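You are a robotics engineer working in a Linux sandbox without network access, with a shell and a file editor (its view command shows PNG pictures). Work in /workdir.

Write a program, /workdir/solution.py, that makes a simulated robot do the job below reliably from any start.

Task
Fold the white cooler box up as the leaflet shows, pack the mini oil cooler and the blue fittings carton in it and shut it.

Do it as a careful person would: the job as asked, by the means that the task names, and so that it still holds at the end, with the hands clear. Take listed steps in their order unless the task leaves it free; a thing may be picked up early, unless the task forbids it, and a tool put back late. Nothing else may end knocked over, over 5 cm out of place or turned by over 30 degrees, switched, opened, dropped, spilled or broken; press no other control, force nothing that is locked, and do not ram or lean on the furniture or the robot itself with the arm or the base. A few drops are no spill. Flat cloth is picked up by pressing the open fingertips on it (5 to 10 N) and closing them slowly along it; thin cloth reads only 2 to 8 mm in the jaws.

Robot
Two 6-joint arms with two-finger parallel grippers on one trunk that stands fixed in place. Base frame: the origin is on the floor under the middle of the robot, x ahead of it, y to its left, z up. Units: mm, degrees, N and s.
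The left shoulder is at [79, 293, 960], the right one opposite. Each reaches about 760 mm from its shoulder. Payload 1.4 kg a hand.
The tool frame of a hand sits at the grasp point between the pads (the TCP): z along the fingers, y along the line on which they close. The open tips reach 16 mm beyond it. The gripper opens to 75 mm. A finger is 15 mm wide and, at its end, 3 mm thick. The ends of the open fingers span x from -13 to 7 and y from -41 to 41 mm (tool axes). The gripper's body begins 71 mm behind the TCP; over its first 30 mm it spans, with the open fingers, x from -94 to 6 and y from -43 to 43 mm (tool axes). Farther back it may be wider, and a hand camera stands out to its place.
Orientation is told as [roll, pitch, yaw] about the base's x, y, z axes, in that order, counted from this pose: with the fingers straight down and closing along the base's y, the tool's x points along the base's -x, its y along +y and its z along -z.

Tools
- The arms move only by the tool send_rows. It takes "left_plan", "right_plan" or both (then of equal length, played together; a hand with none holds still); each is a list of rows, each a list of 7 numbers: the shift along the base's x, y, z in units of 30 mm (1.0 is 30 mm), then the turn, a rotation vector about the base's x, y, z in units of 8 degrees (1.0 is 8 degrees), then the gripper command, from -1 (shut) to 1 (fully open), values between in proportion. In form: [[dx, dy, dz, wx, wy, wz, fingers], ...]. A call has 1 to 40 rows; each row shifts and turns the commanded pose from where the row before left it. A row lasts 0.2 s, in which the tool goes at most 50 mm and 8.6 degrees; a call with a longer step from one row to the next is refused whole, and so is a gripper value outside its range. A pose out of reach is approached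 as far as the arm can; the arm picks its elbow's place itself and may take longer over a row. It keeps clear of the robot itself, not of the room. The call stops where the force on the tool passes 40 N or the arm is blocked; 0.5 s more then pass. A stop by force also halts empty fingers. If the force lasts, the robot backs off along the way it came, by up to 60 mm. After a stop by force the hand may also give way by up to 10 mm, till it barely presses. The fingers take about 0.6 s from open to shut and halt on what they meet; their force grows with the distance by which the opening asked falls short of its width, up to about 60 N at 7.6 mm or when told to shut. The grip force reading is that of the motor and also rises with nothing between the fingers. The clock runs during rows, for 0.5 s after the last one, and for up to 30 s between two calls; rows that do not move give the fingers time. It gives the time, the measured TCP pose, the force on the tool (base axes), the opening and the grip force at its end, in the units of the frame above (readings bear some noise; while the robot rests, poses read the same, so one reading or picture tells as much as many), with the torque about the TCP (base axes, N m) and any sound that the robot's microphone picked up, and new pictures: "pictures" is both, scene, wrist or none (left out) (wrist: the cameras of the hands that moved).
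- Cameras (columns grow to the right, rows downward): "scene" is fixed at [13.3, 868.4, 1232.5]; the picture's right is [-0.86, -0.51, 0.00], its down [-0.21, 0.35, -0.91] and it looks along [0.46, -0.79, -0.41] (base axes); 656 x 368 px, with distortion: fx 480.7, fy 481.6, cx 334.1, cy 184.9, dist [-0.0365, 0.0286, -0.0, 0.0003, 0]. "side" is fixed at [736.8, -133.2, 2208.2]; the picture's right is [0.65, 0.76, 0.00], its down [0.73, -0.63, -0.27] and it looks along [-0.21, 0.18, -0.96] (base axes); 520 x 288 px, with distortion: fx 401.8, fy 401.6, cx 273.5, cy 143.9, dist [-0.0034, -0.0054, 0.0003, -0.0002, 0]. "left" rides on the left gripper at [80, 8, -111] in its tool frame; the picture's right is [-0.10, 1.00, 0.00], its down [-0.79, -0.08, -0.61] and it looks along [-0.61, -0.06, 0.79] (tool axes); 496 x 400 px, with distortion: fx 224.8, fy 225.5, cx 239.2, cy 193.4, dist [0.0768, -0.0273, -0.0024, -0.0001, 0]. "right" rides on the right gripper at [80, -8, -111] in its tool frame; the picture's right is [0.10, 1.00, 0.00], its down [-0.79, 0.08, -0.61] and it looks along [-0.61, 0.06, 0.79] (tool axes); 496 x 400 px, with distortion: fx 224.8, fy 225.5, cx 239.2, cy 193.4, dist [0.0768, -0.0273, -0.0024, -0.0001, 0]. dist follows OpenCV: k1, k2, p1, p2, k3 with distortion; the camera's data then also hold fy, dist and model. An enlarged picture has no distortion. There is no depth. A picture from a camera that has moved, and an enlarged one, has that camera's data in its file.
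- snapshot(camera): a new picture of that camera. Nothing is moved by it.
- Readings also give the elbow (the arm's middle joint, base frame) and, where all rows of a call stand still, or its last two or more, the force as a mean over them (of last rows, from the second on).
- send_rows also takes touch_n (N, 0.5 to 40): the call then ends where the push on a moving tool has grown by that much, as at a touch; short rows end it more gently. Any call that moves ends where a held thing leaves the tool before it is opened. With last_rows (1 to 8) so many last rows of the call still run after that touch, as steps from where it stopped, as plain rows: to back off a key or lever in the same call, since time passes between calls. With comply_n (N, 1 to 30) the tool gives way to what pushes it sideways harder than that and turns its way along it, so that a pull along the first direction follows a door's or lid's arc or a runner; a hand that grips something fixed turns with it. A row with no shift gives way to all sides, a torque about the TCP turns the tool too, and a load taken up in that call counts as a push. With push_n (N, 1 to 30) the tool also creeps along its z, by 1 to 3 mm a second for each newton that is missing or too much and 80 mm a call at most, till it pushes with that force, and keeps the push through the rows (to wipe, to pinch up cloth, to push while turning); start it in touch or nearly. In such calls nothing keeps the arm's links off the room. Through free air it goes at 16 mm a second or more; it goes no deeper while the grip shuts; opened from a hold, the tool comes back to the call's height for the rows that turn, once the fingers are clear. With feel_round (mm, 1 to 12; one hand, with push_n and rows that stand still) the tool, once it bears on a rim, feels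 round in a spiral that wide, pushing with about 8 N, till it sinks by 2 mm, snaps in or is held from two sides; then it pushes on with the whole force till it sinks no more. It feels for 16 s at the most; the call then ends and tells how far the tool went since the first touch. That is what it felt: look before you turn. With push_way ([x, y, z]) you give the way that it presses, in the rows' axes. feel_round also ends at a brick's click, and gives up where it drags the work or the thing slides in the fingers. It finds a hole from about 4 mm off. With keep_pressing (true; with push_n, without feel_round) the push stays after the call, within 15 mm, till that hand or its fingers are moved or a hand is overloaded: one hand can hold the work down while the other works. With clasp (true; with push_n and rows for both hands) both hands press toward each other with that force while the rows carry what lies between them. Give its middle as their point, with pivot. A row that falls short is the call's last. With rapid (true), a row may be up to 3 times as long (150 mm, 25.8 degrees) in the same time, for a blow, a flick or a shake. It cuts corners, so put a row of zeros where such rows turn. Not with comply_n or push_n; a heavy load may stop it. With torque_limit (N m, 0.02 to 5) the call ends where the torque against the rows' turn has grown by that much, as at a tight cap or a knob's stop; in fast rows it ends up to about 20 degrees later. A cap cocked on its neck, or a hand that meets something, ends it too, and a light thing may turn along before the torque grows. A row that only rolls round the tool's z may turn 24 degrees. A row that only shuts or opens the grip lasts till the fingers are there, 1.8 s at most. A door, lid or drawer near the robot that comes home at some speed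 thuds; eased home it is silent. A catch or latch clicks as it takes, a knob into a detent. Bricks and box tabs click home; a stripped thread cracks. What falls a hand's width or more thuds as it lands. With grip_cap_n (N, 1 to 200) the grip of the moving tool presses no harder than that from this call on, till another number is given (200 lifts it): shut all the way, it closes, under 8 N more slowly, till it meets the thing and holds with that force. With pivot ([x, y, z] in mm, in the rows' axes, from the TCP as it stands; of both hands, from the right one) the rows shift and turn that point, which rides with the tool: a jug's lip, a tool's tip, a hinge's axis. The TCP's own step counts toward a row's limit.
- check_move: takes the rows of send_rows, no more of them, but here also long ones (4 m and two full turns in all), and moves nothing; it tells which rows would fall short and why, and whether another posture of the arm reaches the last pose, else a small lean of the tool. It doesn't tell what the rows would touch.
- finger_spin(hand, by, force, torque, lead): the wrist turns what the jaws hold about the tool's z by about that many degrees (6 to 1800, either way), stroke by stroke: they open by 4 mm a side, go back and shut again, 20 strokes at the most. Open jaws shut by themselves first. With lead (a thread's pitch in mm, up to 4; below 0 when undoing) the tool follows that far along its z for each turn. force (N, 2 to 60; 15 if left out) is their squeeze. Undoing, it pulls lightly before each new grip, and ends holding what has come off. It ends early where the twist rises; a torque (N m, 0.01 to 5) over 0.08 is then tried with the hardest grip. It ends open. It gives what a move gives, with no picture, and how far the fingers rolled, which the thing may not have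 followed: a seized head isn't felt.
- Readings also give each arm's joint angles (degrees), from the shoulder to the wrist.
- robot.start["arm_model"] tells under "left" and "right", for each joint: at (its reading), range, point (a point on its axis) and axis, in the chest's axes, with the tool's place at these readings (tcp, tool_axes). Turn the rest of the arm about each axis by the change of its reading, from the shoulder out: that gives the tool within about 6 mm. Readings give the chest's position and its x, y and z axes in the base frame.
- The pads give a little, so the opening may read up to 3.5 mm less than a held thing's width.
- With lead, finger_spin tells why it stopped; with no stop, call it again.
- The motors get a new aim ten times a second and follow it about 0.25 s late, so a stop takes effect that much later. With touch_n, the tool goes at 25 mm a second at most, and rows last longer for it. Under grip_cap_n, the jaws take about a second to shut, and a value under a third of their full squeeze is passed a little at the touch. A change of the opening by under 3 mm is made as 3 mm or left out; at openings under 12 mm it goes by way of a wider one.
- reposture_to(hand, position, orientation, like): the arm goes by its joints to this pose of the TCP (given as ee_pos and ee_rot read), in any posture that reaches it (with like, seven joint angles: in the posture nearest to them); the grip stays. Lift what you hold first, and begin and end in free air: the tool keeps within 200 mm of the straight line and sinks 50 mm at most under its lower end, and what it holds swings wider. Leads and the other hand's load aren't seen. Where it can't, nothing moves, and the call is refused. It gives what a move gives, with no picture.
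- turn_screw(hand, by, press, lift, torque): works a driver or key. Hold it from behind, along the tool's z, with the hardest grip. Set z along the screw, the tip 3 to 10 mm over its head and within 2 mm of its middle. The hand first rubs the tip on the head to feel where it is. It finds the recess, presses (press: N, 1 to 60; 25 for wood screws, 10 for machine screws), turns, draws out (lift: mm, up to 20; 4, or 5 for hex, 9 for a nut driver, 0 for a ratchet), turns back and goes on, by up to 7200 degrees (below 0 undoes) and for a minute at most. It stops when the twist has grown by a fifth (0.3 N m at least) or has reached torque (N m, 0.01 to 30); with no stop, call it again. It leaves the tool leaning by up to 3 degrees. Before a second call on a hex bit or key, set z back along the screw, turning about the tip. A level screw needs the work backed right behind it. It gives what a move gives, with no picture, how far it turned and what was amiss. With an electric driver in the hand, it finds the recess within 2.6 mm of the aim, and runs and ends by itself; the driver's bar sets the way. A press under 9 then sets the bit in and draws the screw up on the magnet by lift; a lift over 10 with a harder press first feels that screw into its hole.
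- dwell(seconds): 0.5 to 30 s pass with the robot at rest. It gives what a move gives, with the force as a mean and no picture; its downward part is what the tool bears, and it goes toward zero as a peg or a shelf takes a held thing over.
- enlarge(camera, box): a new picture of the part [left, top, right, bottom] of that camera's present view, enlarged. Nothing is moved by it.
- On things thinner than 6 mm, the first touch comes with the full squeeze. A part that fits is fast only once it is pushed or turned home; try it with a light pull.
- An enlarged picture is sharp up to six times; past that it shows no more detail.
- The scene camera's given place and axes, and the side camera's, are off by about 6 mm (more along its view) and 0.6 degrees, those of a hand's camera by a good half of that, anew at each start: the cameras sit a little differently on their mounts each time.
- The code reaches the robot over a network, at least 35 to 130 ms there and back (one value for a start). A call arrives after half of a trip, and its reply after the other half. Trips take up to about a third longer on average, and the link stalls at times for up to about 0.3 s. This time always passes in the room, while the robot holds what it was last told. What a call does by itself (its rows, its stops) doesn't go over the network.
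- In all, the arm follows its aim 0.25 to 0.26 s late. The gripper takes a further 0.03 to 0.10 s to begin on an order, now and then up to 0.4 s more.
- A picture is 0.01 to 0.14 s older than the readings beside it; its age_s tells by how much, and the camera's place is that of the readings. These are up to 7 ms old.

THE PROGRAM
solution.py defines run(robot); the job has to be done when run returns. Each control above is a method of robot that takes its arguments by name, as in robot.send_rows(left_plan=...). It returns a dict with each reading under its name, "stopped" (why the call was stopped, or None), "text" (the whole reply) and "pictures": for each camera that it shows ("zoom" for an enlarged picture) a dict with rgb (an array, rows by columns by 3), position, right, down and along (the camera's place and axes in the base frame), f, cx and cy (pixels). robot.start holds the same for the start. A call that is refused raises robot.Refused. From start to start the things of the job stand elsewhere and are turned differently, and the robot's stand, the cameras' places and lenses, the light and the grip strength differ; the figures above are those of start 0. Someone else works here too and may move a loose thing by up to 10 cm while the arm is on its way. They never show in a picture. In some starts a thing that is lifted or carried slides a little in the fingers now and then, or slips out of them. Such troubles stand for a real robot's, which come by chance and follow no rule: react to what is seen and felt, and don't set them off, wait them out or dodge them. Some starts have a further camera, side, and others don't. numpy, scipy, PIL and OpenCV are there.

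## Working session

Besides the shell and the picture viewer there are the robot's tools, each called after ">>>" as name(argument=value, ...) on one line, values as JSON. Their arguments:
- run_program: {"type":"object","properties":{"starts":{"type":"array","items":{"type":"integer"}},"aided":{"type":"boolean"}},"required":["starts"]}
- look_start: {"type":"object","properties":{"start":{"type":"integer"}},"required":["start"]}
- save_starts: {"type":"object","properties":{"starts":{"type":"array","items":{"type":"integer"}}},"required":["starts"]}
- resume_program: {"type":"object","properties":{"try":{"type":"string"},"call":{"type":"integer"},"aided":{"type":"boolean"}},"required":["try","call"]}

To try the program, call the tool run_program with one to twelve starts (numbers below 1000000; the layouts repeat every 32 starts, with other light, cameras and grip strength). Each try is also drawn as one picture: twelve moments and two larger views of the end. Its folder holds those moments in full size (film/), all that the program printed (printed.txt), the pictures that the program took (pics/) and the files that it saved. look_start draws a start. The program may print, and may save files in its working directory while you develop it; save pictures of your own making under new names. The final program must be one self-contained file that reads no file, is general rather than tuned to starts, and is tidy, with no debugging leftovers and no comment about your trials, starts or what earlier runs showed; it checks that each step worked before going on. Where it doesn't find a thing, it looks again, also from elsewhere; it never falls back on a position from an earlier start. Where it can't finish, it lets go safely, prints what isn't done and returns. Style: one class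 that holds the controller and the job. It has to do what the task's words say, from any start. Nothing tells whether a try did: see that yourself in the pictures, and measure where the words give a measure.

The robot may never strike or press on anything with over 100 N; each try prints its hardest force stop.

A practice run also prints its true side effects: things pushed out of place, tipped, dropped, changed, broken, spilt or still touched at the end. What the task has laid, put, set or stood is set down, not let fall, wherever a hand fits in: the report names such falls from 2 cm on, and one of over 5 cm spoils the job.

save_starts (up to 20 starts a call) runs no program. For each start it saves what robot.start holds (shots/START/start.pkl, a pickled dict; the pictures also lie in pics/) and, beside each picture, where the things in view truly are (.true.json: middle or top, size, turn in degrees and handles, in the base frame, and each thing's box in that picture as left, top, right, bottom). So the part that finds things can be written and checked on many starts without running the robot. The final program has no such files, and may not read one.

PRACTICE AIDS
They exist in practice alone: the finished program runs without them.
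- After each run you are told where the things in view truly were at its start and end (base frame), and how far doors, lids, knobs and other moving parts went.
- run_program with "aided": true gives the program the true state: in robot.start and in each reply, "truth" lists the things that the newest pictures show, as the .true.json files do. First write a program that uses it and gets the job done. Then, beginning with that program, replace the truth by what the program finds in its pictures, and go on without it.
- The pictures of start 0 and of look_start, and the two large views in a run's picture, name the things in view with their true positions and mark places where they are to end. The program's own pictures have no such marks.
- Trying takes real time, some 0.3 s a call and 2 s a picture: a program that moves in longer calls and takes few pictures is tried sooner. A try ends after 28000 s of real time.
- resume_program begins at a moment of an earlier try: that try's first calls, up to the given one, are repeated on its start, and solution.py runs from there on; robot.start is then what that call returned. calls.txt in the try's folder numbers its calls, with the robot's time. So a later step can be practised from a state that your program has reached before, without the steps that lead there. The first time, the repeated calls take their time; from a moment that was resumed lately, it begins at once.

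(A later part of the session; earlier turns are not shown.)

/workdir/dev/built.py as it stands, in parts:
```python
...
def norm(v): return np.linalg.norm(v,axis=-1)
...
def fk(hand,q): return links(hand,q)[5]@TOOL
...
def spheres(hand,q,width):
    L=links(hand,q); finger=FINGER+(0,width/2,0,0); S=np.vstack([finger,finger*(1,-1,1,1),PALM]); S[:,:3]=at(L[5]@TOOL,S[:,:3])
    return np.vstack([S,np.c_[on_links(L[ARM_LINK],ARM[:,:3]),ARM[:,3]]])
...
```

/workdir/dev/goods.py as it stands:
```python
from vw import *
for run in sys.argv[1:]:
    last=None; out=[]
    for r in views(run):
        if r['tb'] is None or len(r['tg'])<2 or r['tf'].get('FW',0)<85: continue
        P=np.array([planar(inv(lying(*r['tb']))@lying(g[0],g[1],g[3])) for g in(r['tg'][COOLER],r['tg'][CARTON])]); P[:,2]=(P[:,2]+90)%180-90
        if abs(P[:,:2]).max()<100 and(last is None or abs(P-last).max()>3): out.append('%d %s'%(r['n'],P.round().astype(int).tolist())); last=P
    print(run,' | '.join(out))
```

```bash
cd /workdir; cat src/d_see.py; cat dev/dv.py
```

```text
    # ---- Seeing: one Kalman filter holds the arms' and cameras' errors, the box's pose and its folds

    def believe(s,state):
        box=lying(*state[BOX]); s.goods.update({name:box@inv(s.box)@T for name,T in s.goods.items() if s.packed(name)})
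        s.state=state; s.box=box; s.folds=dict(zip(HINGE,state[FOLDS]))
    def doubt(s,entries,amount):
        entries=np.arange(len(DOUBT))[entries]; s.covariance[entries,entries]+=np.square(amount)
    def expect(s,box=None,spread=35,**folds):
        """Notes what a step should have done to the box, leaving the pictures to tell."""
        state=s.state.copy(); s.doubt(BOX,(3,3,1.5)); s.doubt(FOLDS,2.*(state[FOLDS]>5)*(np.diag(s.covariance)[FOLDS]<4**2))
        if box is not None: state[BOX]=planar(box); s.doubt(BOX,(25,25,8))
        for name,angle in{**(LOCKED if s.is_locked() else{}),**folds}.items():
            i=FOLD[name]; state[i]=angle; s.covariance[i]=s.covariance[:,i]=0; s.doubt(i,spread if name in folds else 1)
        s.believe(state)
    def unsure(s): return [n for n in HINGE if s.covariance[FOLD[n],FOLD[n]]>15**2]
    def true_pose(s,hand): return reckon(hand,s.joints(hand),s.state[CAMERA[hand]])
    def joints(s,hand): return ik(hand,tool_pose(s.last,hand))
    def joints_for(s,hand,T):
        """What the joints have to read for the tool to truly be at T."""
        error=s.state[CAMERA[hand]]; q=ik(hand,inv(shoulder_tilt(hand,error))@T)
        return None if q is None else q-error[:6]-error[6:12]*weight_torques(hand,q-error[:6])
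    def mount(s,hand,state): return s.mounts[hand]@twist(state[CAMERA[hand]][18:])
    def eye(s,view,state):
        error=state[CAMERA[view.name]]
        fixed=reckon(view.name,view.q,error)@s.mount(view.name,state) if view.name in HANDS else camera_pose(view.camera)@twist(error)
        return fixed@twist(state[SHAKE])
    def picture(s,name):
        camera=s.call('snapshot',camera=name)['pictures'][name]; view=SimpleNamespace(name=name,camera=camera); hidden=np.zeros(camera['rgb'].shape[:2],'u1')
        if name in HANDS:
            view.q=ik(name,camera_pose(camera)@inv(s.mounts[name])); hidden=hand_mask(camera,inv(s.mount(name,s.state)),s.width(name))
        view.eye=s.eye(view,s.state)
        for hand in set(HANDS)-{name}:
            arm=spheres(hand,s.joints(hand),s.width(hand))
            for centre,radius in zip(at(inv(view.eye),arm[:,:3]),arm[:,3]):
                if centre[2]>max(radius,.5*norm(centre)-radius): fill(hidden,project(camera,centre+radius*BALL))
        view.seen=~grown(hidden,5); view.seen[[0,-1]]=view.seen[:,[0,-1]]=False; pale=camera['rgb'].min(2)*view.seen
        layers=colours(camera['rgb'],s.card.get(name,camera['rgb'][pale>=np.percentile(pale,97)].mean(0)))
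        view.white=layers.pop('white'); view.votes={n:(layer-.5)*view.seen for n,layer in layers.items()}
        return view
    def frames(s,view,state):
        """The panels' poses in a camera's frame."""
        base=inv(s.eye(view,state))@lying(*state[BOX]); folds=dict(zip(HINGE,state[FOLDS]))
        return np.array([base@panel(n,folds) for n in PANELS])
    def features(s,view,state,panels):
        """The points of cut edges that should show white card on one side only, with normals away from it."""
        frames=s.frames(view,state); own=frames[EDGE_PANEL]; points=on_links(own,EDGE); pixels=project(view.camera,points)
        index=np.flatnonzero(panels[EDGE_PANEL]&(points[:,2]>40)&(sample(view.seen.astype('f4'),pixels)>.9))
        points,pixels=points[index],pixels[index]; slopes=gradient(view.camera,points)
        along=np.einsum('nab,nbc,nc->na',slopes,own[index,:3,:3],np.cross(UP,EDGE_OUT[index])); normals=along[:,::-1]*(1,-1)/(norm(along)[:,None]+1e-9)
        pixel=np.einsum('nab,nb->na',np.linalg.pinv(slopes),normals)
        depth,white=(a.reshape(4,-1) for a in cast(frames,ZERO,np.vstack([points+pixel*n for n in(-2,-.4,.4,2)])))
        way=((np.array([1,1,-1,-1])@white)/2).astype(int)
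        keep=(way!=0)&(depth[1:3].min(0)>1-5/norm(points))&(norm(along)*points[:,2]>.3*view.camera['f']); normals=normals*way[:,None]
        return index[keep],points[keep],pixels[keep],normals[keep]
    def sensitivity(s,view,state,panels,points,normals):
        """How far the pixels of points on these panels move along their normals with each entry of the state."""
        slopes=np.einsum('na,nab->nb',normals,gradient(view.camera,points)); J=np.zeros((len(points),len(DOUBT))); eye=s.eye(view,state); frames=s.frames(view,state)
        turning=lambda pivot,axis:np.radians(np.cross(points-pivot,slopes)@axis)
        J[:,SHAKE]=-np.c_[slopes,turning(ZERO,np.eye(3))]
        if not hasattr(view,'coupling'): view.coupling=np.array([untwist(inv(eye)@s.eye(view,state+step))*100 for step in np.eye(len(DOUBT))[CAMERA[view.name]]/100]).T
        J[:,CAMERA[view.name]]=J[:,SHAKE]@view.coupling
        J[:,BOX]=np.c_[slopes@eye[:2,:3].T,turning(frames[0,:3,3],eye[2,:3])]
        for i,name in enumerate(HINGE):
            point,_,axis=crease(name); J[:,FOLD[name]]=turning(at(frames[i+1],point),frames[i+1,:3,:3]@axis)*MOVES[panels,i]
        return J
    def solve(s,state,J,offsets,scale):
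        """The state and covariance that best explain measured offsets, with little heed to stray ones."""
        new=state
        for _ in range(4):
            weighted=J.T/(1+((offsets-J@(new-state))/scale)**2); covariance=np.linalg.solve(np.eye(len(DOUBT))+s.covariance@weighted@J,s.covariance)
            new=s.state+covariance@weighted@(offsets+J@(state-s.state))
        return new,(covariance+covariance.T)/2
    def accept(s,state,covariance):
        state[SHAKE]=covariance[SHAKE]=covariance[:,SHAKE]=0; s.covariance=covariance; s.doubt(SHAKE,DOUBT[SHAKE]); s.doubt(CAMERAS,DRIFT*DOUBT[CAMERAS]); s.believe(state)
    def align(s,view,state,hidden,reaches):
        """Draws the model's edges onto the picture's; gives the result and the share of edges that were met."""
        panels=np.array([not set(chain(n))&set(hidden) for n in PANELS])
        for reach in reaches:
            index,points,pixels,normals=s.features(view,state,panels)
            if len(index)<20: return state,None,0
            offsets,contrast=find_edges(view.white,pixels,normals,reach); J=s.sensitivity(view,state,EDGE_PANEL[index],points,normals); found=contrast>.3
            state,covariance=s.solve(state,J[found],offsets[found],max(.7,reach/4))
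        return state,covariance,np.mean(found&(abs(offsets)<1.5))
    def search(s,view,radius,turn):
        """The pose of the box at which its outline best fits the picture."""
        frames=np.array([panel(n,s.folds) for n in PANELS]); inside,outside=(on_links(frames[EDGE_PANEL],EDGE+EDGE_OUT*d) for d in(-8,8))
        eye=at(inv(s.box),view.eye[:3,3]); pairs=np.flatnonzero(np.isinf(cast(frames,eye,outside-eye)[0])); pairs=pairs[::len(pairs)//45+1]
        rate=lambda view,pixels:vote(view,'card',pixels)@np.repeat([1,-1],len(pairs))
        return hunt(view,np.vstack([inside[pairs],outside[pairs]])-MIDDLE[:3,3],rate,around(s.box@MIDDLE,radius,14),s.box,turn,14)[1]@inv(MIDDLE)
    def placed(s,view,box):
        """The likeliest state in which the picture would show the box as it would now at another pose."""
        corners=np.repeat(rim(rectangle(200,200),999),2,0); wanted=project(view.camera,at(inv(view.eye)@box,corners)); normals=np.tile(np.eye(2),(4,1))
        state=s.state.copy(); state[BOX]=planar(box); state[BOX][2]-=360*round((state[BOX][2]-s.state[BOX][2])/360)
        for _ in range(2):
            points=at(s.frames(view,state)[0],corners); offsets=((wanted-project(view.camera,points))*normals).sum(1)
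            state,_=s.solve(state,s.sensitivity(view,state,np.zeros(8,int),points,normals)/4,offsets/4,99)
        return state
    def rating(s,view,state,name=None):
        """By how many the points of a flap's edges, or of all, that show in a picture outnumber those that don't."""
        _,_,pixels,normals=s.features(view,state,np.array([name is None or name in chain(n) for n in PANELS]))
        offsets,contrast=find_edges(view.white,pixels,normals,2) if len(pixels) else(0,0)
        return np.sum(ramp(contrast,.15,.45)*ramp(np.abs(offsets),2.5,1)-.5)
    def scan(s,view,state,name):
        """A state with the angle of a fold at which its flap clearly fits the picture best, if there is one."""
        angles=np.arange(-2,116.,2); states=np.tile(state,(len(angles),1)); states[:,FOLD[name]]=angles
        ratings=np.array([s.rating(view,state,name) for state in states]); best=ratings.argmax()
        return states[best] if ratings[best]>max(1,ratings[abs(angles-angles[best])>13].max())+2 else None
    def decide(s,views,outcomes):
        """Expects that one of these sets of folds which best fits the pictures."""
        s.expect(**outcomes[-1])
        for view in views: s.fit(view,60,15,scan=False)
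        before=s.state,s.covariance; rated=[]
        for folds in outcomes:
            s.covariance=before[1].copy(); s.believe(before[0]); s.expect(spread=7,**folds)
            rated.append((sum(s.rating(view,s.align(view,s.state,s.unsure(),(14,10,7,4,2.5))[0]) for view in views),s.state,s.covariance))
        _,state,s.covariance=max(rated,key=itemgetter(0)); s.believe(state)
    def attempts(s,view,radius,turn):
        """Fits to a picture as (merit, state, covariance, covariance before); the more one bends the estimate, the less its merit."""
        def attempt(seed,handicap):
            state,covariance,met=s.align(view,seed,s.unsure(),(12,7,4,2.5,2.5)); change=state-s.state
            return met-handicap-max(0,change@np.linalg.solve(s.covariance,change)-25)/200,state,covariance,s.covariance
        yield attempt(s.state,0)
        if not radius: return
        box=s.search(view,radius,turn); yield attempt(s.placed(view,box),0)
        s.covariance=s.covariance.copy(); s.doubt(BOX,(radius/2,radius/2,turn/2))
        for guess in(box,*(shift(offset)@s.box for offset in(ZERO,(18,0,0),(-18,0,0),(0,18,0),(0,-18,0)))): yield attempt(s.placed(view,guess),.1)
    def fit(s,view,radius=0,turn=0,scan=True):
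        """Updates the estimate from a picture if the box is found in it, searching so far round if need be."""
        hidden=s.unsure(); best=(.55,None,None,s.covariance)
        for attempt in s.attempts(view,radius,turn):
            best=max(best,attempt,key=itemgetter(0))
            if best[0]>.75: break
        _,state,covariance,s.covariance=best
        if state is None: return False
        for name in s.unsure()*scan:
            scanned=s.scan(view,state,name)
            if scanned is not None: hidden.remove(name); state,covariance,_=s.align(view,scanned,hidden,(3,3,2.5))
        if covariance is None: return False
        view.eye=s.eye(view,state); s.accept(state,covariance)
        if view.name not in s.card:
            _,_,pixels,normals=s.features(view,state,np.ones(len(PANELS),bool)); s.card[view.name]=np.array([np.percentile(sample(c,pixels-4*normals),75) for c in cv2.split(view.camera['rgb'])])
        return True
    def fit_fingers(s,hand):
        """Finds out from the open fingertips' outlines how the hand's camera sits."""
        outline=np.array([(6.5,6.3,-6),(6.5,3,16),(6.5,0,16),(-5,0,16),(-20,0,.5)]); shifts=np.array(list(itertools.product(range(-70,71,2),repeat=2)))
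        ends=[(a+(b-a)*t,b-a) for a,b,count in zip(outline,outline[1:],(12,4,8,8)) for t in np.linspace(.15,.85,count)]; J=[]; offsets=[]
        for side in(1,-1):
            tool=inv(s.mount(hand,s.state)); points,along=np.swapaxes(ends,0,1); points=at(tool,(points+(0,s.width(hand)/2,0))*(1,side,1))
            x,y=project(s.robot.start['pictures'][hand],points[13]); camera=s.call('enlarge',camera=hand,box=[x-50,y-28,x+50,y+52])['pictures']['zoom']
            image=cv2.GaussianBlur(camera['rgb'][...,0].astype('f4'),(0,0),1.2); image/=np.percentile(image,80); pixels=project(camera,points); slopes=gradient(camera,points)
            along=np.einsum('nab,nb->na',slopes,along*(1,side,1)@tool[:3,:3].T); normals=side*along[:,::-1]*(1,-1)/norm(along)[:,None]
            outer,inner=(sample(image,pixels-normals*d+shifts[:,None]) for d in(4,-4)); best=shifts[np.clip((outer-inner)/(outer+.1),-.3,.3).sum(1).argmax()]
            found,contrast=find_edges(image,pixels+best,normals,5); clear=contrast>.2
            if clear.mean()<.7 or clear[12:16].sum()<2: return False
            slopes=np.einsum('na,nab->nb',normals,slopes); rows=np.zeros((len(points),len(DOUBT))); rows[:,CAMERA[hand]][:,18:]=-np.c_[slopes,np.radians(np.cross(points,slopes))]
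            J.append(rows[clear]); offsets.append((found+normals@best)[clear])
        J,offsets=np.vstack(J)/3,np.concatenate(offsets)/3; state,_=s.solve(s.state,J,offsets,99); offsets-=J@(state-s.state)
        if np.median(abs(offsets))>1: return False
        s.accept(*s.solve(state,J,offsets,1)); return True
    def spot(s,name,views,radius):
        """Finds one of the goods within a radius of where it was; says whether it did."""
        colour,rate,probes=LOOKS[name]; was=s.goods.get(name,lying(480,0,0,TABLE)); best=(.5,None)
        for view in views:
            places=around(was,radius,4); tops=project(view.camera,at(inv(view.eye),places+UP*26)); places=places[sample(grown(view.votes[colour]>0,3).astype('f4'),tops)>0]
            if len(places):
                _,guess=hunt(view,probes,rate,places,was,90 if radius>30 else 20,4); best=max(best,hunt(view,probes,rate,around(guess,5,1),guess,5,1),key=lambda found:found[0])
        if best[1] is not None: s.goods[name]=best[1]
        return best[1] is not None
    def chart(s,views):
        """Maps the table's near and right edges and whatever else stands on it."""
        seen=lambda colour:np.array([vote(view,colour,project(view.camera,at(inv(view.eye),CHART))) for view in views])
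        free=(seen('wood').max(0)>0)|grown(box_footprint(s.box,s.folds)|footprint(*(outline_of(*thing) for thing in s.goods.items())),3)
        free=grown(~grown(~grown(free,1),4),3); free=~grown(~grown(free,4),4); labels=cv2.connectedComponents(free.astype('u1'))[1]; free=labels==np.bincount(labels[free]).argmax()
        s.edges=np.array([CHART[(free.sum(1)>25).argmax(),0,0],CHART[0,(free.sum(0)>25).argmax(),1]])
        s.blocked=~free&(CHART[...,:2]>s.edges+15).all(2); s.blocked=grown(~grown(~s.blocked,3),3); low=CHART[s.blocked&grown(free,2)][::3]
        leaflet=grown(~grown(~(s.blocked&(seen('card').max(0)>0)),3),3); foot=[CHART[column.argmax(),j] for j,column in enumerate(leaflet.T) if column.any() and j%3==0]
        s.furniture=np.vstack([low+UP*15,low+UP*42,*(np.reshape(foot,(-1,3))+(.45*z,0,z) for z in range(60,200,25))])
"""dev subclass of the built Job: logging, comparison with the truth, resume"""
import sys,pickle,copy,time,os,traceback
import built
from built import *
np.set_printoptions(precision=1,suppress=True,linewidth=200)
SHORT={'left side':'LS','right side':'RS','left front ear':'LF','right front ear':'RF','left back ear':'LB','right back ear':'RB','front wall':'FW','wall top':'WT','inner wall':'IW','back wall':'BW','lid':'LID','left lid wing':'LW','right lid wing':'RW','lid flap':'TK'}
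PV={'LS':(-91.5,0),'RS':(91.5,0),'FW':(0,-71.6),'BW':(0,71.5)}
SKIP=('jl','robot','views','snaps','trace','skip','rescue','stop','t0')
def fmt(v): return ','.join('%.0f'%x for x in v)
class Dev(Job):
    friction=False; rescue=True; skip=0; stop=999
    def __init__(s,robot,resume=None):
        s.views=[]; s.jl=[]; s.snaps={}; s.trace=[]; s.t0=time.time()
        if resume:
            s.__dict__.update(pickle.load(open('/workdir/runs/%s/snaps.pkl'%resume[0],'rb'))[resume[1]]); s.robot=robot; s.__dict__.setdefault('trail',dict.fromkeys(HANDS,FRICTION)); s.__dict__.setdefault('outcomes',[]); s.friction=False; s.skip=s.index; s.index=0; s.depth=0; s.line=''
            return
        s.n=0; s.tf={}; s.tb=None; s.tg={}; s.line=''; s.index=0; s.depth=0; s.tilt=0; super().__init__(robot); s.truth(robot.start)
    def truth(s,r):
        T={}
        for t in r.get('truth',[]):
            n=t['name']
            if n in SIZE: s.tg[n]=np.r_[t['centre'],t['yaw'],t.get('tilt',0)]
            elif n=='white cooler box': T['']=t
            elif 'now' in t:
                k=SHORT.get(n.replace('white cooler box','').strip(' :,-()').replace("'s ",''))
                if k: T[k]=t; s.tf[k]=t['now']
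        if '' in T:
            c=T['']['centre']; s.tb=np.r_[c[:2],T['']['yaw']]; s.tilt=T[''].get('tilt',0); A=np.array([(0,0)]+[PV[n] for n in PV if n in T],float); B=np.array([c[:2]]+[T[n]['pivot'][:2] for n in PV if n in T],float)
            if len(A)>2:
                z=((B-B.mean(0))@[1,1j]*np.conj((A-A.mean(0))@[1,1j])).sum(); z/=abs(z); o=B.mean(0)@[1,1j]-z*(A.mean(0)@[1,1j]); s.tb=np.array([o.real,o.imag,np.degrees(np.angle(z))])
    def call(s,name,**k):
        r=super().call(name,**k); s.n+=1; s.truth(r)
        if r.get('heard'): s.say('HEARD(%s)'%r['heard'])
        if r.get('stopped'): s.trace.append('%d STOPTEXT '%s.n+r['text'][:420].replace('\n',' | ')); s.say('STOP%d(%s)'%(s.n,r['stopped'][:50]))
        if name=='send_rows':
            for h in HANDS:
                if h+'_plan' in k: s.jl.append((s.n,h,ik(h,s.commanded[h]),s.joints_for(h,s.key[h].T),s.joints(h),s.lag[h].copy(),s.key[h].force,s.miss(h)))
            B=inv(lying(*s.tb)) if s.tb is not None else np.eye(4)
            s.trace.append('%d t%.0f '%(s.n,r['time'])+' '.join('%s want %s at %s F%s w%.1f'%(h[0],fmt(at(inv(s.box)@s.key[h].T,s.key[h].contact)),fmt(at(inv(s.box)@s.true_pose(h),s.key[h].contact)),fmt(-B[:3,:3]@r[h+'_wrist_force']),r[h+'_width']) for h in HANDS if h+'_plan' in k)
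                +' | '+' '.join('%s%.0f'%kv for kv in s.tf.items() if abs(kv[1]-s.__dict__.setdefault('shown',{}).get(kv[0],0))>.9)+' B%s t%s'%(fmt(s.tb) if s.tb is not None else'',s.tilt)); s.shown=dict(s.tf)
        return r
    def say(s,t): s.line+=' '+t
    def flush(s):
        if s.line: print(s.line.strip()[:230],flush=True); s.trace.append('## '+s.line)
        s.line=''
    def fit(s,view,*search,**more):
        rec=dict(n=s.n,view=view,search=search,state=s.state.copy(),cov=s.covariance.copy(),card=dict(s.card),goods=dict(s.goods),tf=dict(s.tf),tb=s.tb,tg=dict(s.tg),last={k:v for k,v in s.last.items() if k not in('pictures','truth','arm_model')},mounts=s.mounts)
        ok=super().fit(view,*search,**more); met=s.align(view,s.state,s.unsure(),(2.5,))[2]; rec.update(view=None,name=view.name,camera=view.camera,after=s.state.copy(),ok=ok); s.views.append(rec)
        s.say('%s%d%s'%(view.name[0],met*99.9,'' if ok else'!')); return ok
    def choose(s,options,*a,**k):
        r=super().choose(options,*a,**k); m=r[1]; s.say('%s%s:%s(%s)'%(m.func.__name__[:-5],''.join(x[:3] for x in m.args if isinstance(x,str)),r[0][0].upper(),','.join(map(str,m.keywords.values())))); return r
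    def decide(s,views,outcomes): super().decide(views,outcomes); s.say('DECIDE(%s)'%fmt([s.folds[n] for n in outcomes[0]]))
    def slide(s,goal): super().slide(goal); s.say('slid to %s'%fmt(planar(goal)))
    def let_go(s): s.say('TROUBLE(%s)'%str(sys.exc_info()[1])[:40]); super().let_go()
    def compare(s):
        if s.tb is None: return
        e=s.state[BOX]-s.tb; e[2]=(e[2]+180)%360-180; was=s.__dict__.get('told',{}); s.told=dict(s.tf); bad={}
        s.say('B%s e%s'%(fmt(s.tb),fmt(e)))
        for n,a in s.tf.items():
            d=s.folds[n]-a
            if abs(a-was.get(n,0))>3 or abs(d)>5: s.say('%s%.0f%+.0f%s'%(n,a,d,'?'*(n in s.unsure())))
            if abs(d)>7 or n in s.unsure(): bad[n]=a
        if s.rescue and(bad or norm(e[:2])>30):
            st=s.state.copy(); s.say('RESCUE')
            if norm(e[:2])>30: st[BOX]=s.tb; s.doubt(BOX,(10,10,3))
            for n,a in bad.items(): st[FOLD[n]]=a; s.covariance[FOLD[n]]=s.covariance[:,FOLD[n]]=0; s.doubt(FOLD[n],2)
            s.believe(st)
    def spot(s,name,views,radius):
        ok=super().spot(name,views,radius)
        if ok and name in s.tg:
            g=s.tg[name]; e=planar(inv(lying(g[0],g[1],g[3]))@lying(*s.tb)@inv(s.box)@s.goods[name]); e[2]=(e[2]+90)%180-90; s.say('%s@%s e%s'%(name[:4],fmt(g),fmt(e)))
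        elif not ok: s.say('%s!%d'%(name[:4],radius))
        return ok
    def fit_fingers(s,hand): ok=super().fit_fingers(hand); s.say('ff%s%d'%(hand[0],ok)); return ok
    def snap(s):
        s.snaps[s.n]=copy.deepcopy({k:v for k,v in s.__dict__.items() if k not in SKIP}); s.snaps[s.n]['last'].pop('pictures',None); s.say('[%d t%.0f]'%(s.n,s.last['time']))
    def review(s):
        try: super().review()
        except Unfinished:
            s.say('LOST')
            if not s.rescue: raise
            for n in s.missing: g=s.tg[n]; s.goods[n]=lying(g[0],g[1],g[3],g[2]-13)
            s.missing=set()
        s.compare(); s.snap(); s.flush()
        if s.last['time']>s.stop: raise Unfinished('stop')
    def top(s,f,*a,**k):
        if s.depth==0:
            s.index+=1
            if s.index<s.skip: return
        s.depth+=1
        try: f(*a,**k)
        finally: s.depth-=1
    def survey(s):
        def f(): Job.survey(s); s.probe(); s.say('edges %s'%fmt(s.edges)); s.compare(); s.index+=1; s.snap(); s.index-=1; s.flush()
        s.top(f)
    def probe(s):
        if not s.friction: return
        out=[]
        def goq(Q,n=2):
            P={}
            for h,q in Q.items():
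                T=fk(h,q); was=s.commanded[h]; s.commanded[h]=T; P[h+'_plan']=[(np.r_[(T[:3,3]-was[:3,3])/30/n,rotvec(T[:3,:3]@was[:3,:3].T)/8/n,1]).tolist()]*n
            s.call('send_rows',**P)
        for x,y,lean in((330,200,5),(480,160,30)):
            P={h:np.array([x,SIDE[h]*y,850.]) for h in HANDS}; s.goto({h:Key(pose(P[h],leaning(h,P[h],lean)),width=75) for h in HANDS}); Q={h:ik(h,s.commanded[h]) for h in HANDS}; w=np.array([1,1,-1,1,1,1])
            for a in(3,0,None,-3,0,None,.3,.6,.3,0,-.3,-.6,-.9,-1.2,-1.5):
                if a is None: s.call('dwell',seconds=2)
                else: goq({h:Q[h]+a*w for h in HANDS})
                out.append((x,a,{h:(s.joints(h)-Q[h])*w for h in HANDS}))
        pickle.dump(out,open('probe.pkl','wb'))
    def bring(s,places):
        if s.depth==0 and s.index+1==s.skip:
            for p in places: s.tried[p]=0
        s.top(super().bring,places)
    def until(s,*a,**k): s.top(super().until,*a,**k)
    def route(s,places): r=super().route(places); s.say('>%s%s'%(fmt(r[1]),'+via'*(len(r[2])-1))); return r
    def save(s):
        s.flush(); pickle.dump(s.jl,open('jl.pkl','wb')); pickle.dump(s.views,open('views.pkl','wb')); pickle.dump(s.snaps,open('snaps.pkl','wb')); open('trace.txt','w').write('\n'.join(s.trace)+'\n')
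        open('steps.txt','w').write('\n'.join(t[3:] for t in s.trace if t.startswith('##'))+'\n')
def go(robot,resume=None,cls=Dev,**options):
    if resume and isinstance(resume[-1],str):
        import glob
        resume=[(f.split('/')[-2],n) for r in resume for f in glob.glob('/workdir/runs/%s_*/snaps.pkl'%r) for n,v in pickle.load(open(f,'rb')).items() if abs(v['last']['time']-robot.start['time'])<.3 and norm(np.subtract(v['last']['right_ee_pos'],robot.start['right_ee_pos']))<2][-1]
    options['stop']=options.get('stop',999)+robot.start['time']
    s=cls(robot,resume); s.__dict__.update(options); out=sys.stdout; sys.stdout=open(os.devnull,'w')
    try: s.work(); s.say('DONE')
    except(Trouble,Unfinished) as e: s.say('UNFINISHED %r'%e)
    except Exception: s.say('CRASH'); s.trace.append('## '+traceback.format_exc())
    finally: last=s.line; s.save(); sys.stdout=out; print(last[-60:],'t%.0f real %.0f'%(s.last['time'],time.time()-s.t0))
```

```bash
cd /workdir; cat dev/st.sh dev/tr.sh; dev/st.sh 075_start1 230 | tail -32
```

```text
#!/bin/bash
sed -E 's/ [lr](9[0-9]|8[0-9])\b//g; s/ e-?[0-9],-?[0-9],-?[0-9]\b//g; s/stopped in row [0-9]+ //g' /workdir/runs/$1/steps.txt | cut -c1-${2:-210}
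#!/bin/bash
# tr.sh RUN a b [hand to drop]
awk -v a=$2 -v b=$3 '$1>=a&&$1<=b' /workdir/runs/$1/trace.txt | sed -E "s/ ${4:-x} want [^F]*F[^ ]* w[0-9.]*//" | cut -c1-170
 >352,35,9 carry:R(RS,20,30,-1) B344,44,10 e14,-9,-1 [119 t183]
 earRF:R(-12,1,0,152) r75 r75 B345,44,10 e12,-9,-1 RF87+0 [138 t216]
 earLF:R(0,-1,28,152) r58 B344,43,10 e11,-8,-1 LF87-0 [158 t255]
 earLB:L(-12,-1,28,152) l59 l45 l74 B345,44,10 e11,-7,-1 LB88+1 [177 t295]
 earRB:L(0,1,0,152) l58 l65 B342,45,13 e12,-8,-1 RB84+0 [198 t335]
 nipWT:R(26,-7,1,42) B339,49,14 e12,-9,-1 IW8-7 WT8+6 [211 t356]
 nipWT:R(26,0,1,42) B338,53,13 e12,-9,-1 IW20-20 WT9+17 RF80+7 [222 t374]
 hoistWT:R(22,-30,1,15,75) B339,52,13 e12,-9,-1 IW22-22 WT10+19 FW37-0 RF86-1 [242 t409]
 roll:R(0,0,-1) l65 r67 r67 HEARD(click, click) DECIDE(90,80,99) r69 B341,51,13 e13,-7,-1 LS89-2 LF90+1 IW101-2 WT78+2 FW90-1 RF90+0 RS89+1 [281 t470]
 dragmin:R(0,40,45) r0! mini@700,-159,753,-178,0 r0! r0! mini@620,-121,753,-177,0 l72 r66 B341,51,13 e12,-7,-1 [294 t500]
 shiftmin:R(36,-1,0,24) r0! mini@620,-121,753,-177,0 r0! mini@335,73,756,-167,0 B341,51,13 e13,-7,-1 [311 t524]
 shiftblu:R(0,-1,0,24) r64 blue!12 blue@351,-259,753,-140,0 TROUBLE(things have moved) r68 B341,51,13 e12,-7,-1 [314 t527]
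 shiftblu:R(0,-1,0,24) r62 blue@351,-259,753,-140,0 r49! r74 blue@326,18,756,-167,0 B341,51,13 e13,-7,-1 [333 t550]
 >528,70,54 carry:L(RS,20,-15,1) l47 l61 l73 B506,76,54 e19,-9,-1 [346 t568]
 nipRW:L(0,0,-1,50) l64 TROUBLE(things have moved) B506,76,54 e15,-9,-1 [349 t570]
 nipRW:L(20,0,-1,50) B506,76,53 e13,-9,-1 RW5-1 [362 t591]
 nipRW:L(-20,0,-1,50) l71 l74 B506,76,54 e13,-9,-1 RW28-1 [377 t612]
 turnRW:L(0,12,-1,28) B528,94,58 e11,-14,-2 RW98+0 [389 t636]
 nipLW:L(0,0,1,50) l69 B529,94,57 e12,-12,-1 LW21+0 [404 t658]
 turnLW:L(0,0,1,15) l61 B530,95,61 e12,-11,-1 LW98+0 [420 t685]
 nipTK:L(0,0,1,34) B530,95,61 e14,-11,-1 TK0+6 [434 t707]
 nipTK:L(0,0,-1,34) l74 B531,95,61 e12,-11,-1 [449 t732]
 nipTK:L(30,0,1,34) l74 l70 B531,95,61 e13,-13,-1 TK20-20 [462 t756]
 nipTK:L(30,0,-1,34) l79 l63 B531,95,61 e13,-12,-1 TK30-2 [475 t780]
 turnTK:L(30,-12,-1,15) l72 l64 TROUBLE(left hand out of reach, approached as fa) l72 B531,95,61 e13,-12,-1 [487 t793]
 turnTK:L(0,-22,-1,15) l66 l38 B523,87,59 e15,-11,-1 TK52-2 [503 t816]
 >410,50,10 carry:R(LS,-25,-15,-1) r78 r67 B400,59,11 e11,-11,-1 [518 t838]
 liftTK:L(0,15,-1,0.72) r62 l75 B401,54,10 e11,-10,-1 BW26+0 TK44+6 [537 t872]
 push:L(0,0,-90,32) r71 tuck:R(0,12,-1) stop:L(0,0,-1) l74 r66 DECIDE(48,40,54) r58 B400,53,11 e11,-11,-1 BW48-0 LID42+0 TK63-8 [586 t942]
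 push:L(0,15,-90,32) r57 l70 tuck:R(0,12,-1) stop:L(0,0,-1) l70 r66 DECIDE(49,41,58) r65 B403,52,13 e11,-10,-2 [636 t1019]
 push:L(0,0,-90,40) r64 tuck:R(0,12,-1) stop:L(0,0,-1) l69 r5! DECIDE(88,93,86) r39! B405,51,14 e10,-11,-1 LS89-11 BW86+1 LID80+13 TK91-5 FW90-11 RB89-1 [683 t1096]
 DONE
```

```bash
cd /workdir; dev/tr.sh 075_start1 377 402 | cut -c1-200; python3 dev/goods.py 075_start1 | tail -30 | cut -c1-200
```

```text
378 t616 l want 118,195,71 at 118,194,71 F3,-1,0 w22.0 r want -398,-116,158 at -401,-114,160 F-0,0,-0 w40.0 |  B506,76,54 t0
380 t618 l want 118,195,26 at 117,195,25 F1,-0,-0 w22.0 |  B506,76,54 t0
382 t619 l want 118,195,25 at 117,195,25 F3,-2,0 w22.0 |  B506,76,54 t0
383 t620 l want 107,195,9 at 108,195,13 F-1,1,1 w22.0 |  B506,76,54 t0
384 t624 l want 73,195,13 at 72,190,17 F2,1,-6 w2.2 | RW138 B512,75,53 t0
385 t626 l want 70,195,8 at 63,192,3 F5,-2,-26 w6.1 | RW164 B512,75,53 t0
387 t636 l want 81,195,48 at 84,197,50 F0,-1,0 w20.2 | RW98 B528,94,58 t0
388 t636 l want 81,195,71 at 84,196,73 F1,-0,1 w20.2 |  B528,94,58 t0
390 t639 l want -81,195,72 at -78,195,71 F-0,-2,-1 w50.0 r want -426,-83,158 at -429,-81,160 F-1,-0,0 w40.0 |  B528,94,58 t0
392 t640 l want -81,195,14 at -81,197,14 F-1,1,-0 w50.0 |  B528,94,58 t0
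393 t641 l want -81,195,14 at -83,195,12 F-1,-1,-1 w50.0 |  B528,94,58 t0
394 t642 l want -81,195,14 at -80,194,15 F1,1,2 w50.0 |  B528,94,58 t0
396 t643 l want -81,195,14 at -81,195,15 F0,0,0 w50.0 |  B528,94,58 t0
397 t644 l want -81,195,14 at -81,195,15 F-0,-3,-1 w50.0 |  B528,94,58 t0
398 t645 l want -81,195,14 at -82,195,13 F-0,-1,0 w50.0 |  B528,94,58 t0
399 t647 l want -81,195,2 at -82,196,1 F1,-3,-22 w50.0 |  B528,94,58 t0
400 t650 l want -81,195,2 at -76,194,-4 F6,-3,-20 w32.0 | LW48 B529,94,57 t0
402 t656 l want -81,195,36 at -81,193,38 F-0,-0,1 w58.7 | LW21 B529,94,57 t0
075_start1 333 [[-1, 23, 0], [-22, -28, 0]] | 389 [[18, 23, 0], [50, -29, 0]] | 584 [[15, 23, 1], [50, -26, 0]] | 634 [[15, 25, 1], [49, -29, -1]]
```

```bash
cd /workdir; ls; ls dev | tr '\n' ' '; echo; grep -rn "outer=" --include=*.py . | grep -v "^./src" | cut -c1-220 | tail -8; dev/st.sh 075_start7 230 | tail -30
```

```text
dev
pics
runs
shots
solution.py
src
start0
__pycache__ aid.py base.py blk.py build.py built.py cal.pkl ctl.py dry.py dry2.py dv.py e1.py e2.py e3.py e4.py e5.py e6.py e7.py ed.py fold.py geo.py goods.py job.py lay.py lg.py m1.png m2.png map.py map2.py map3.py map4.py map5.py map6.py map7.py model.pkl mont.py ortho.png ortho.py st.sh t1.py t2.py t3.py t3b.py t4.py t5.py t6.py t7.py t8.py tr.sh v1.py v2.py v3.py v4.py vw.py 
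./dev/e7.py:20:            s.move(hand,grip(a0,outer=o2,rows=6),grip_cap_n=cap); s.tell(hand,'shut')
./dev/e7.py:21:            s.move(hand,grip(5,outer=-1,rows=2)); s.tell(hand,'5   ')
./dev/e7.py:22:            s.move(hand,grip(11,outer=-3,rows=2)); s.tell(hand,'11  '); s.call('dwell',seconds=3); s.tell(hand,'wait')
./dev/e7.py:30:        s.move(hand,key(a0,wide,1.5,rows=4),key(a0,wide,22,outer=o1,rows=3)); s.tell(hand,'down')
./dev/e7.py:31:        s.move(hand,grip(a0,outer=o2,rows=6),grip_cap_n=cap); s.tell(hand,'shut')
./dev/e7.py:32:        for a in angles: s.move(hand,grip(a,outer=-4)); s.tell(hand,'%4d'%a)
./dev/job.py:290:            def key(phi,w,press=0,side=0,outer=0,up=0,**kw):
./dev/job.py:327:            def key(tip,press=0,outer=0,up=0,**kw):
 dragblu:R(0,15,0) r75 blue@290,-134,753,9,0 r68 blue!15 blue!120 blue!15 blue@304,-126,753,9,0 B386,209,-107 [208 t307]
 dragblu:L(0,15,0) blue@304,-126,753,9,0 l70 blue@412,-93,753,10,0 e-12,-2,-1 B386,209,-107 [221 t328]
 shiftblu:R(24,-1,0,24) r68 blue@412,-93,753,10,0 blue@531,-52,753,-1,0 B386,209,-107 [239 t352]
 carry:R(RS,20,30,-1) B342,29,7 e17,7,1 [254 t371]
 earRF:R(-24,1,0,152) l56 r75 r67 B342,29,7 e10,6,1 RF87-0 [272 t403]
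 earLF:R(0,-1,28,152) r72 B341,29,7 e10,6,1 LF88-0 [293 t442]
 earLB:R(0,-1,0,152) r66 B341,29,7 LB88+1 [311 t481]
 earRB:L(0,1,0,152) l71 l73 B341,29,7 RB88+1 [331 t520]
 nipWT:R(26,-7,1,42) B340,31,8 WT8+5 IW6-6 [342 t538]
 nipWT:R(26,0,1,34) r71 B340,33,8 WT7+8 IW10-10 [355 t558]
 hoistWT:R(0,0,1,15,75) r67 B341,32,8 FW38+1 WT9+7 IW10-10 [372 t587]
 roll:R(20,12,-1) l65 HEARD(click, click) DECIDE(90,80,99) B342,32,8 e11,8,1 LS89-2 LF90-0 FW90+1 WT79+1 RS89+1 IW100-1 RF90+0 [420 t658]
 shiftmin:R(24,-1,0,24) r0! mini@581,-131,753,0,0 r0! mini@346,58,756,10,0 B342,32,8 e11,7,1 [438 t684]
 shiftblu:R(24,-1,0,24) r0! blue@531,-52,753,-1,0 r0! blue@324,0,756,8,0 B342,30,8 e10,7,1 [455 t704]
 >528,70,54 carry:L(RS,-25,-30,1) l78 B512,54,52 e10,12,1 [466 t722]
 nipRW:L(0,0,-1,50) l46 B512,54,52 e10,12,1 [481 t744]
 nipRW:L(20,0,-1,50) B513,53,53 e10,12,1 RW27+0 [496 t765]
 turnRW:L(0,22,-1,15) B516,51,52 e10,11,1 RW94-0 [509 t790]
 nipLW:L(0,0,1,50) B516,51,52 e8,10,1 LW6-1 [522 t810]
 nipLW:L(20,0,1,50) B516,51,52 e8,11,1 LW31-0 [535 t829]
 turnLW:L(-20,0,1,15) l77 l64 B515,52,53 e10,12,2 LW95-0 [548 t854]
 nipTK:L(0,0,1,34) TROUBLE(left hand out of reach, approached as fa) B515,52,53 e9,12,1 [560 t868]
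 nipTK:L(0,0,-1,34) B515,52,53 e9,12,1 [575 t893]
 nipTK:L(0,0,1,42) B515,52,53 e10,13,1 [588 t916]
 nipTK:L(30,0,1,42) B515,52,53 e9,12,1 [600 t935]
 nipTK:L(30,0,-1,34) l78 l65 B516,51,53 e10,12,1 TK10-7 [614 t959]
 nipTK:L(0,7,1,34) TROUBLE(left hand out of reach, approached as fa) B513,53,53 e9,11,1 TK10-9 [625 t975]
 nipTK:L(0,7,-1,34) l77 B514,53,53 e9,11,1 TK17-1 [640 t1000]
 >535,25,53 carry:L(LS,20,-15,1) B521,13,52 e11,10,1 [655 t1021]
 UNFINISHED Unfinished('fold the flap TK')
```

```bash
cd /workdir; sed -n 286,302p dev/job.py | cut -c1-260; dev/tr.sh 075_start7 548 562 r| cut -c1-330; dev/tr.sh 075_start1 475 488 r; grep -h "out of reach" runs/075*/trace.txt | cut -c1-500 | head
```

```text
        s.goto({h:k.but(T=above(h,k.T,max(0,TABLE+75-ap(k.T,TIP)[2])),F=Z3,M=Z3),o:Key(PARK[o],w=s.key[o].w)})
    def nips(s,name,L,g,along,press,tops=(50,42,34)):
        def make(a,b,sg,top):
            p,u,e=s.hinge(name,a*sg)
            def key(phi,w,press=0,side=0,outer=0,up=0,**kw):
                c,sn=cs(phi); R=frame(u*sn-UP*c+e*np.tan(np.radians(b)),sg*e)
                off=np.array([corner(R,-UP)[0],-np.sign(R[:,1]@u)*(w/2+1.5+np.clip(phi/5,-1.5,1.5)),16])
                return Key(pose(p-u*g+UP*(up+1.5),R,off),-press*UP-side*u,w,off,M=-e*outer*w/1000,**kw)
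            w=L+g+7; f=press*.22
            return [key(-3,w,up=12),key(-3,w,1.5,rows=4),key(-3,w,press,0,6,rows=3),key(-3,w-9,press,f,4,shut=True,rows=6),
                    key(top/2,w-9,press,f,-4,shut=True),key(top,w-9,press,f,-4,shut=True),key(top,w+5,press,rows=2),key(top-15,w+8,rows=2),key(0,w+8,up=35)]
        return [(abs(a)*.05+abs(b)*.4+(50-top)*.4,h,partial(make,a,b,sg,top)) for h in H for a in along for b in(0,7,-7) for sg in(1,-1) for top in tops]
    def turns(s,name,L,start,over,along):
        """a flap is gripped by its faces and bent over; past 140 degrees it is pressed on with a slack grip"""
        depth=L*.75-13.7; rest=.64*over-7; far=min(over,142)
        def make(a,b,sg,skew):
            p,u,e=s.hinge(name,a)
549 t858 l want -0,244,72 at -1,241,73 F1,1,0 w49.2 |  B515,52,53 t0
551 t860 l want -0,244,13 at -1,245,12 F0,0,-1 w49.2 |  B515,52,53 t0
552 t860 l want -0,244,13 at -1,246,11 F0,1,0 w49.2 |  B515,52,53 t0
553 t861 l want -0,244,13 at 2,243,15 F0,-0,0 w49.2 |  B515,52,53 t0
555 t862 l want 0,244,13 at 1,242,15 F0,-1,2 w49.2 |  B515,52,53 t0
556 t863 l want 0,244,13 at -0,243,14 F-1,1,0 w49.2 |  B515,52,53 t0
557 t865 l want 0,244,1 at -2,251,0 F1,-1,-19 w49.2 |  B515,52,53 t0
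558 t866 l want -3,277,33 at -2,279,0 F2,-2,-22 w52.9 |  B515,52,53 t0
559 t868 l want -2,279,72 at -15,319,53 F0,-1,0 w53.3 |  B515,52,53 t0
561 t875 l want -0,244,72 at -15,282,54 F2,-1,-0 w49.2 |  B515,52,53 t0
476 t783 l want 30,282,72 at 32,280,73 F0,-0,-1 w21.6 |  B531,95,61 t0
478 t786 l want 30,282,26 at 28,281,27 F1,1,-2 w21.6 |  B531,95,61 t0
479 t787 l want 30,282,26 at 28,280,29 F-3,1,-4 w21.6 |  B531,95,61 t0
480 t788 l want 30,282,26 at 28,280,28 F-3,1,-3 w21.6 |  B531,95,61 t0
482 t789 l want 30,282,26 at 27,279,29 F-2,2,-3 w21.6 |  B531,95,61 t0
483 t790 l want 30,282,26 at 30,281,28 F-1,2,-1 w21.6 |  B531,95,61 t0
484 t791 l want 30,282,26 at 29,281,28 F-2,2,-0 w21.6 |  B531,95,61 t0
485 t792 l want 31,299,52 at 26,281,28 F-2,3,-2 w25.6 |  B531,95,61 t0
486 t793 l want 26,281,72 at 26,282,71 F0,0,1 w25.6 |  B531,95,61 t0
488 t797 l want -0,282,71 at 2,286,67 F0,-2,-1 w21.6 |  B531,95,61 t0
##  turnTK:L(30,-12,-1,15) l72 l64 TROUBLE(left hand out of reach, approached as fa) l72 B531,95,61 e13,-12,-1 [487 t793]
##  turnTK:L(0,-12,-1,15) l58 TROUBLE(left hand out of reach, approached as fa) l42 B529,57,52 e-1,5,1 [474 t788]
##  dragblu:L(0,15,0) l88 blue@289,-133,753,9,0 e-4,0,-1 l70 TROUBLE(left hand out of reach, approached as fa) l66 blue@290,-134,753,9,0 e-5,-1,-2 B386,209,-107 e6,5,1 [192 t284]
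##  nipTK:L(0,0,1,34) l92 l99 TROUBLE(left hand out of reach, approached as fa) l98 B515,52,53 e9,12,1 [560 t868]
##  nipTK:L(0,7,1,34) l90 l94 TROUBLE(left hand out of reach, approached as fa) l98 B513,53,53 e9,11,1 TK10-9 [625 t975]
```

```bash
cd /workdir; cat > /tmp/a.py <<'E'
import sys; sys.path.insert(0,'dev')
from dv import *
for r,a,b in(('075_start1',479,488),('075_start7',556,562),('075_start7',620,626),('075_start7',186,192),('075_start5',466,474)):
    print(r)
    for n,h,qc,qw,q,lag,F,miss in pickle.load(open('runs/%s/jl.pkl'%r,'rb')):
        if a<=n<=b and h=='left': print(n,qc,qw,q)
E
python3 /tmp/a.py; sed -n 484,486p runs/075_start1/calls.txt | cut -c1-600
```

```text
075_start1
479 [-24.5  26.8 158.8 -21.8  46.1  39.6] [-24.3  26.  158.2 -20.8  45.7  40. ] [-24.2  26.  158.2 -20.8  44.9  41.4]
480 [-24.5  26.8 158.7 -21.8  46.5  39.3] [-24.3  26.  158.2 -20.8  45.7  40. ] [-24.   26.  158.  -20.5  45.   41.2]
482 [-24.5  26.9 158.6 -22.1  45.6  39.3] [-24.3  26.1 158.2 -21.1  45.5  40. ] [-24.1  26.4 158.1 -21.2  44.2  41.4]
483 [-24.6  25.5 158.9 -20.6  46.4  39.3] [-24.3  26.1 158.2 -21.1  45.5  40. ] [-24.3  25.7 158.2 -20.4  45.6  41.2]
484 [-24.6  26.6 158.9 -21.8  46.   39.3] [-24.3  26.1 158.2 -21.1  45.5  40. ] [-24.2  25.7 158.2 -20.5  45.6  41.2]
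485 [-29.5  15.7 157.6  -5.3  43.2  33.9] [-29.1  16.1 158.1  -6.1  44.   34.6] [-24.2  25.6 158.2 -20.4  45.6  41.2]
486 [-24.2   9.9 156.8  -3.7  45.   41.1] [-24.1  10.3 157.4  -4.4  45.7  41.3] [-24.1  10.1 157.9  -5.3  45.8  39.6]
488 [-21.   15.6 153.4   3.4  39.3  35.1] [-21.3  15.2 154.1   2.7  40.2  35.8] [-21.9  15.2 154.3   2.7  40.7  32.6]
075_start7
556 [  29.5   15.   142.3   21.3   88.9 -100. ] [  29.2   15.6  142.    21.7   88.6 -100.4] [  29.4   15.4  142.2   21.3   88.7 -100.1]
557 [  29.3   22.3  145.2   22.1   84.1 -100.3] [  29.3   18.4  142.6   18.4   88.6 -100.4] [  29.2   18.1  143.2   19.2   88.2 -100.3]
558 [  29.2   10.2  140.8   29.    88.5 -100.3] [  29.1   10.9  141.1   28.6   88.2 -100.4] [  29.1   18.1  143.1   19.8   88.3 -100.3]
559 [  28.9    3.4  136.9   40.2   88.6 -100.7] [  29.     4.1  137.2   39.8   88.3 -100.5] [  28.9    5.7  141.    42.1   85.9 -100.4]
561 [  9.5  10.5 130.5  38.5  88.9  60.3] [  9.8   9.8 130.8  38.9  88.5  59.9] [  9.6  -2.6 150.4  23.7  89.6  60.4]
075_start7
621 [ 34.1  16.1 143.2  18.7  95.7 -95.7] [ 33.8  16.9 142.5  19.5  95.6 -96.1] [ 33.8  16.9 142.4  19.6  95.6 -96.1]
622 [ 33.8  23.6 145.6  19.7  88.5 -96.3] [ 33.8  19.7 143.1  16.1  95.6 -96.1] [ 33.6  19.5 143.3  17.6  95.  -96.1]
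623 [ 34.5  11.4 140.7  27.7  95.  -95.2] [ 34.2  12.1 141.4  27.   95.  -95.5] [ 33.7  19.5 143.3  18.   95.1 -96.1]
624 [ 33.6   4.3 137.2  38.6  95.2 -96.2] [ 33.6   5.  137.9  37.8  95.1 -96.2] [ 33.9   6.7 140.3  40.4  90.3 -96. ]
626 [ 13.9   7.1 133.1  35.9  94.9  65.1] [ 14.2   6.3 133.7  36.7  95.   64.7] [ 18.3  -4.7 151.5  22.   98.4  67. ]
075_start7
186 [ 62.6  59.1  56.7  66.2 104.   94.3] [ 62.3  58.5  57.   65.8 103.5  93.9] [ 62.3  58.6  56.8  66.2 103.4  93.9]
188 [ 62.6  59.2  56.6  66.2 104.   94.3] [ 62.3  58.6  57.   65.9 103.5  93.9] [ 62.3  58.7  56.8  66.1 103.4  94. ]
189 [ 52.2  69.7  49.2  66.3 104.   83.5] [ 52.3  65.4  47.1  66.3 103.6  83.6] [ 62.4  59.6  58.5  63.7 103.6  94.4]
190 [ 63.3  57.   54.   70.2 103.9  95.5] [ 63.1  57.8  54.4  69.8 103.6  95.1] [ 63.3  59.4  57.   68.4 104.2  95. ]
191 [ 63.3  56.4  52.1  72.7 103.9  95.5] [ 63.1  57.2  52.5  72.3 103.6  95.1] [ 63.3  58.9  55.4  70.9 104.1  95.1]
075_start5
466 [  25.7   11.1  138.9   28.5   87.7 -101. ] [  25.9   11.8  138.7   28.6   88.1 -100.7] [  26.    11.9  138.5   29.1   88.3 -100.7]
467 [  25.7    4.9  135.2   38.4   87.7 -101.1] [  25.8    5.6  135.3   38.3   88.1 -100.8] [  25.9    5.8  135.5   38.1   88.3 -100.8]
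469 [-22.3  10.8 156.7  -4.8  40.7  33.6] [-22.1  10.  156.5  -4.6  41.2  33.3] [-22.   10.4 156.2  -4.1  41.3  33.6]
471 [-21.4  26.7 157.9 -22.   42.2  34.3] [-21.6  25.9 157.6 -21.7  41.7  33.9] [-21.7  22.  157.8 -17.6  41.5  33.7]
472 [-27.4  12.4 156.2  -1.3  39.8  25.5] [-27.1  13.1 156.6  -1.6  40.3  25.9] [-21.7  22.2 158.2 -17.5  41.6  34. ]
473 [-21.7   8.4 156.8  -3.2  41.3  34. ] [-21.6   9.2 157.2  -3.6  41.7  34.1] [-21.8   9.4 157.2  -3.8  41.7  34.1]
484 791.0 s send_rows
485 791.8 s send_rows
486 792.8 s send_rows
```

```bash
cd /workdir; grep -l check_move dev/*.py; grep -h -A3 "check_move" dev/*.py | head -30 | cut -c1-220; cat > /tmp/a.py <<'E'
import sys; sys.path.insert(0,'dev')
from dv import *
for q in([-24.6,26.6,158.9,-21.8,46.,39.3],[-29.5,15.7,157.6,-5.3,43.2,33.9],[29.3,22.3,145.2,22.1,84.1,-100.3],[29.2,10.2,140.8,29.,88.5,-100.3],[33.8,23.6,145.6,19.7,88.5,-96.3],[52.2,69.7,49.2,66.3,104.,83.5],[-21.4,26.7,157.9,-22.,42.2,34.3],[-27.4,12.4,156.2,-1.3,39.8,25.5]):
    q=np.array(q); S=spheres('left',q,22); d=np.hypot(np.maximum(S[:,0]-160,0),np.maximum(S[:,2]-845,0))-S[:,3]; i=d.argmin(); d2=norm(S[:,:2]-(60,300))-S[:,3]; j=d2[:19].argmin()
    print(q,fk('left',q)[:3,3],'plat',i,S[i],'%.0f'%d[i],'column',j,S[j],'%.0f'%d2[j])
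E
python3 /tmp/a.py
```

```text
dev/e1.py
        r=d.call('check_move',left_plan=[[0,0,-3,0,0,0,1],[20,0,0,0,0,0,1]]); print(r)
        # right hand in front of the left camera
        d.go('left',(330,200,1000),rpy2R((0,0,-90)))
        d.go('right',(330,-40,900),rpy2R((0,0,0)),pictures='both')
[-24.6  26.6 158.9 -21.8  46.   39.3] [289.8 256.1 769.6] plat 13 [187.4 254.4 864.5  24. ] 10 column 13 [187.4 254.4 864.5  24. ] 111
[-29.5  15.7 157.6  -5.3  43.2  33.9] [284.  268.1 804. ] plat 13 [180.8 268.5 898.1  24. ] 33 column 13 [180.8 268.5 898.1  24. ] 101
[  29.3   22.3  145.2   22.1   84.1 -100.3] [246.1 225.3 736.3] plat 9 [202.7 185.6 831.9  27. ] 16 column 11 [209.  217.3 850.8  27. ] 143
[  29.2   10.2  140.8   29.    88.5 -100.3] [293.6 214.  793.3] plat 9 [233.2 176.  879.9  27. ] 54 column 11 [236.1 207.9 899.2  27. ] 172
[ 33.8  23.6 145.6  19.7  88.5 -96.3] [246.4 222.6 733.3] plat 9 [197.2 177.4 823.5  27. ] 10 column 11 [203.1 207.6 844.9  27. ] 143
[ 52.2  69.7  49.2  66.3 104.   83.5] [354.8 -83.6 741.2] plat 13 [ 270.1 -148.   831.6   24. ] 86 column 10 [356.8 -51.3 857.5  27. ] 433
[-21.4  26.7 157.9 -22.   42.2  34.3] [291.8 240.6 776.3] plat 13 [181.7 254.1 861.1  24. ] 3 column 13 [181.7 254.1 861.1  24. ] 106
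[-27.4  12.4 156.2  -1.3  39.8  25.5] [285.7 259.4 819. ] plat 13 [172.6 273.1 899.7  24. ] 32 column 13 [172.6 273.1 899.7  24. ] 92
```

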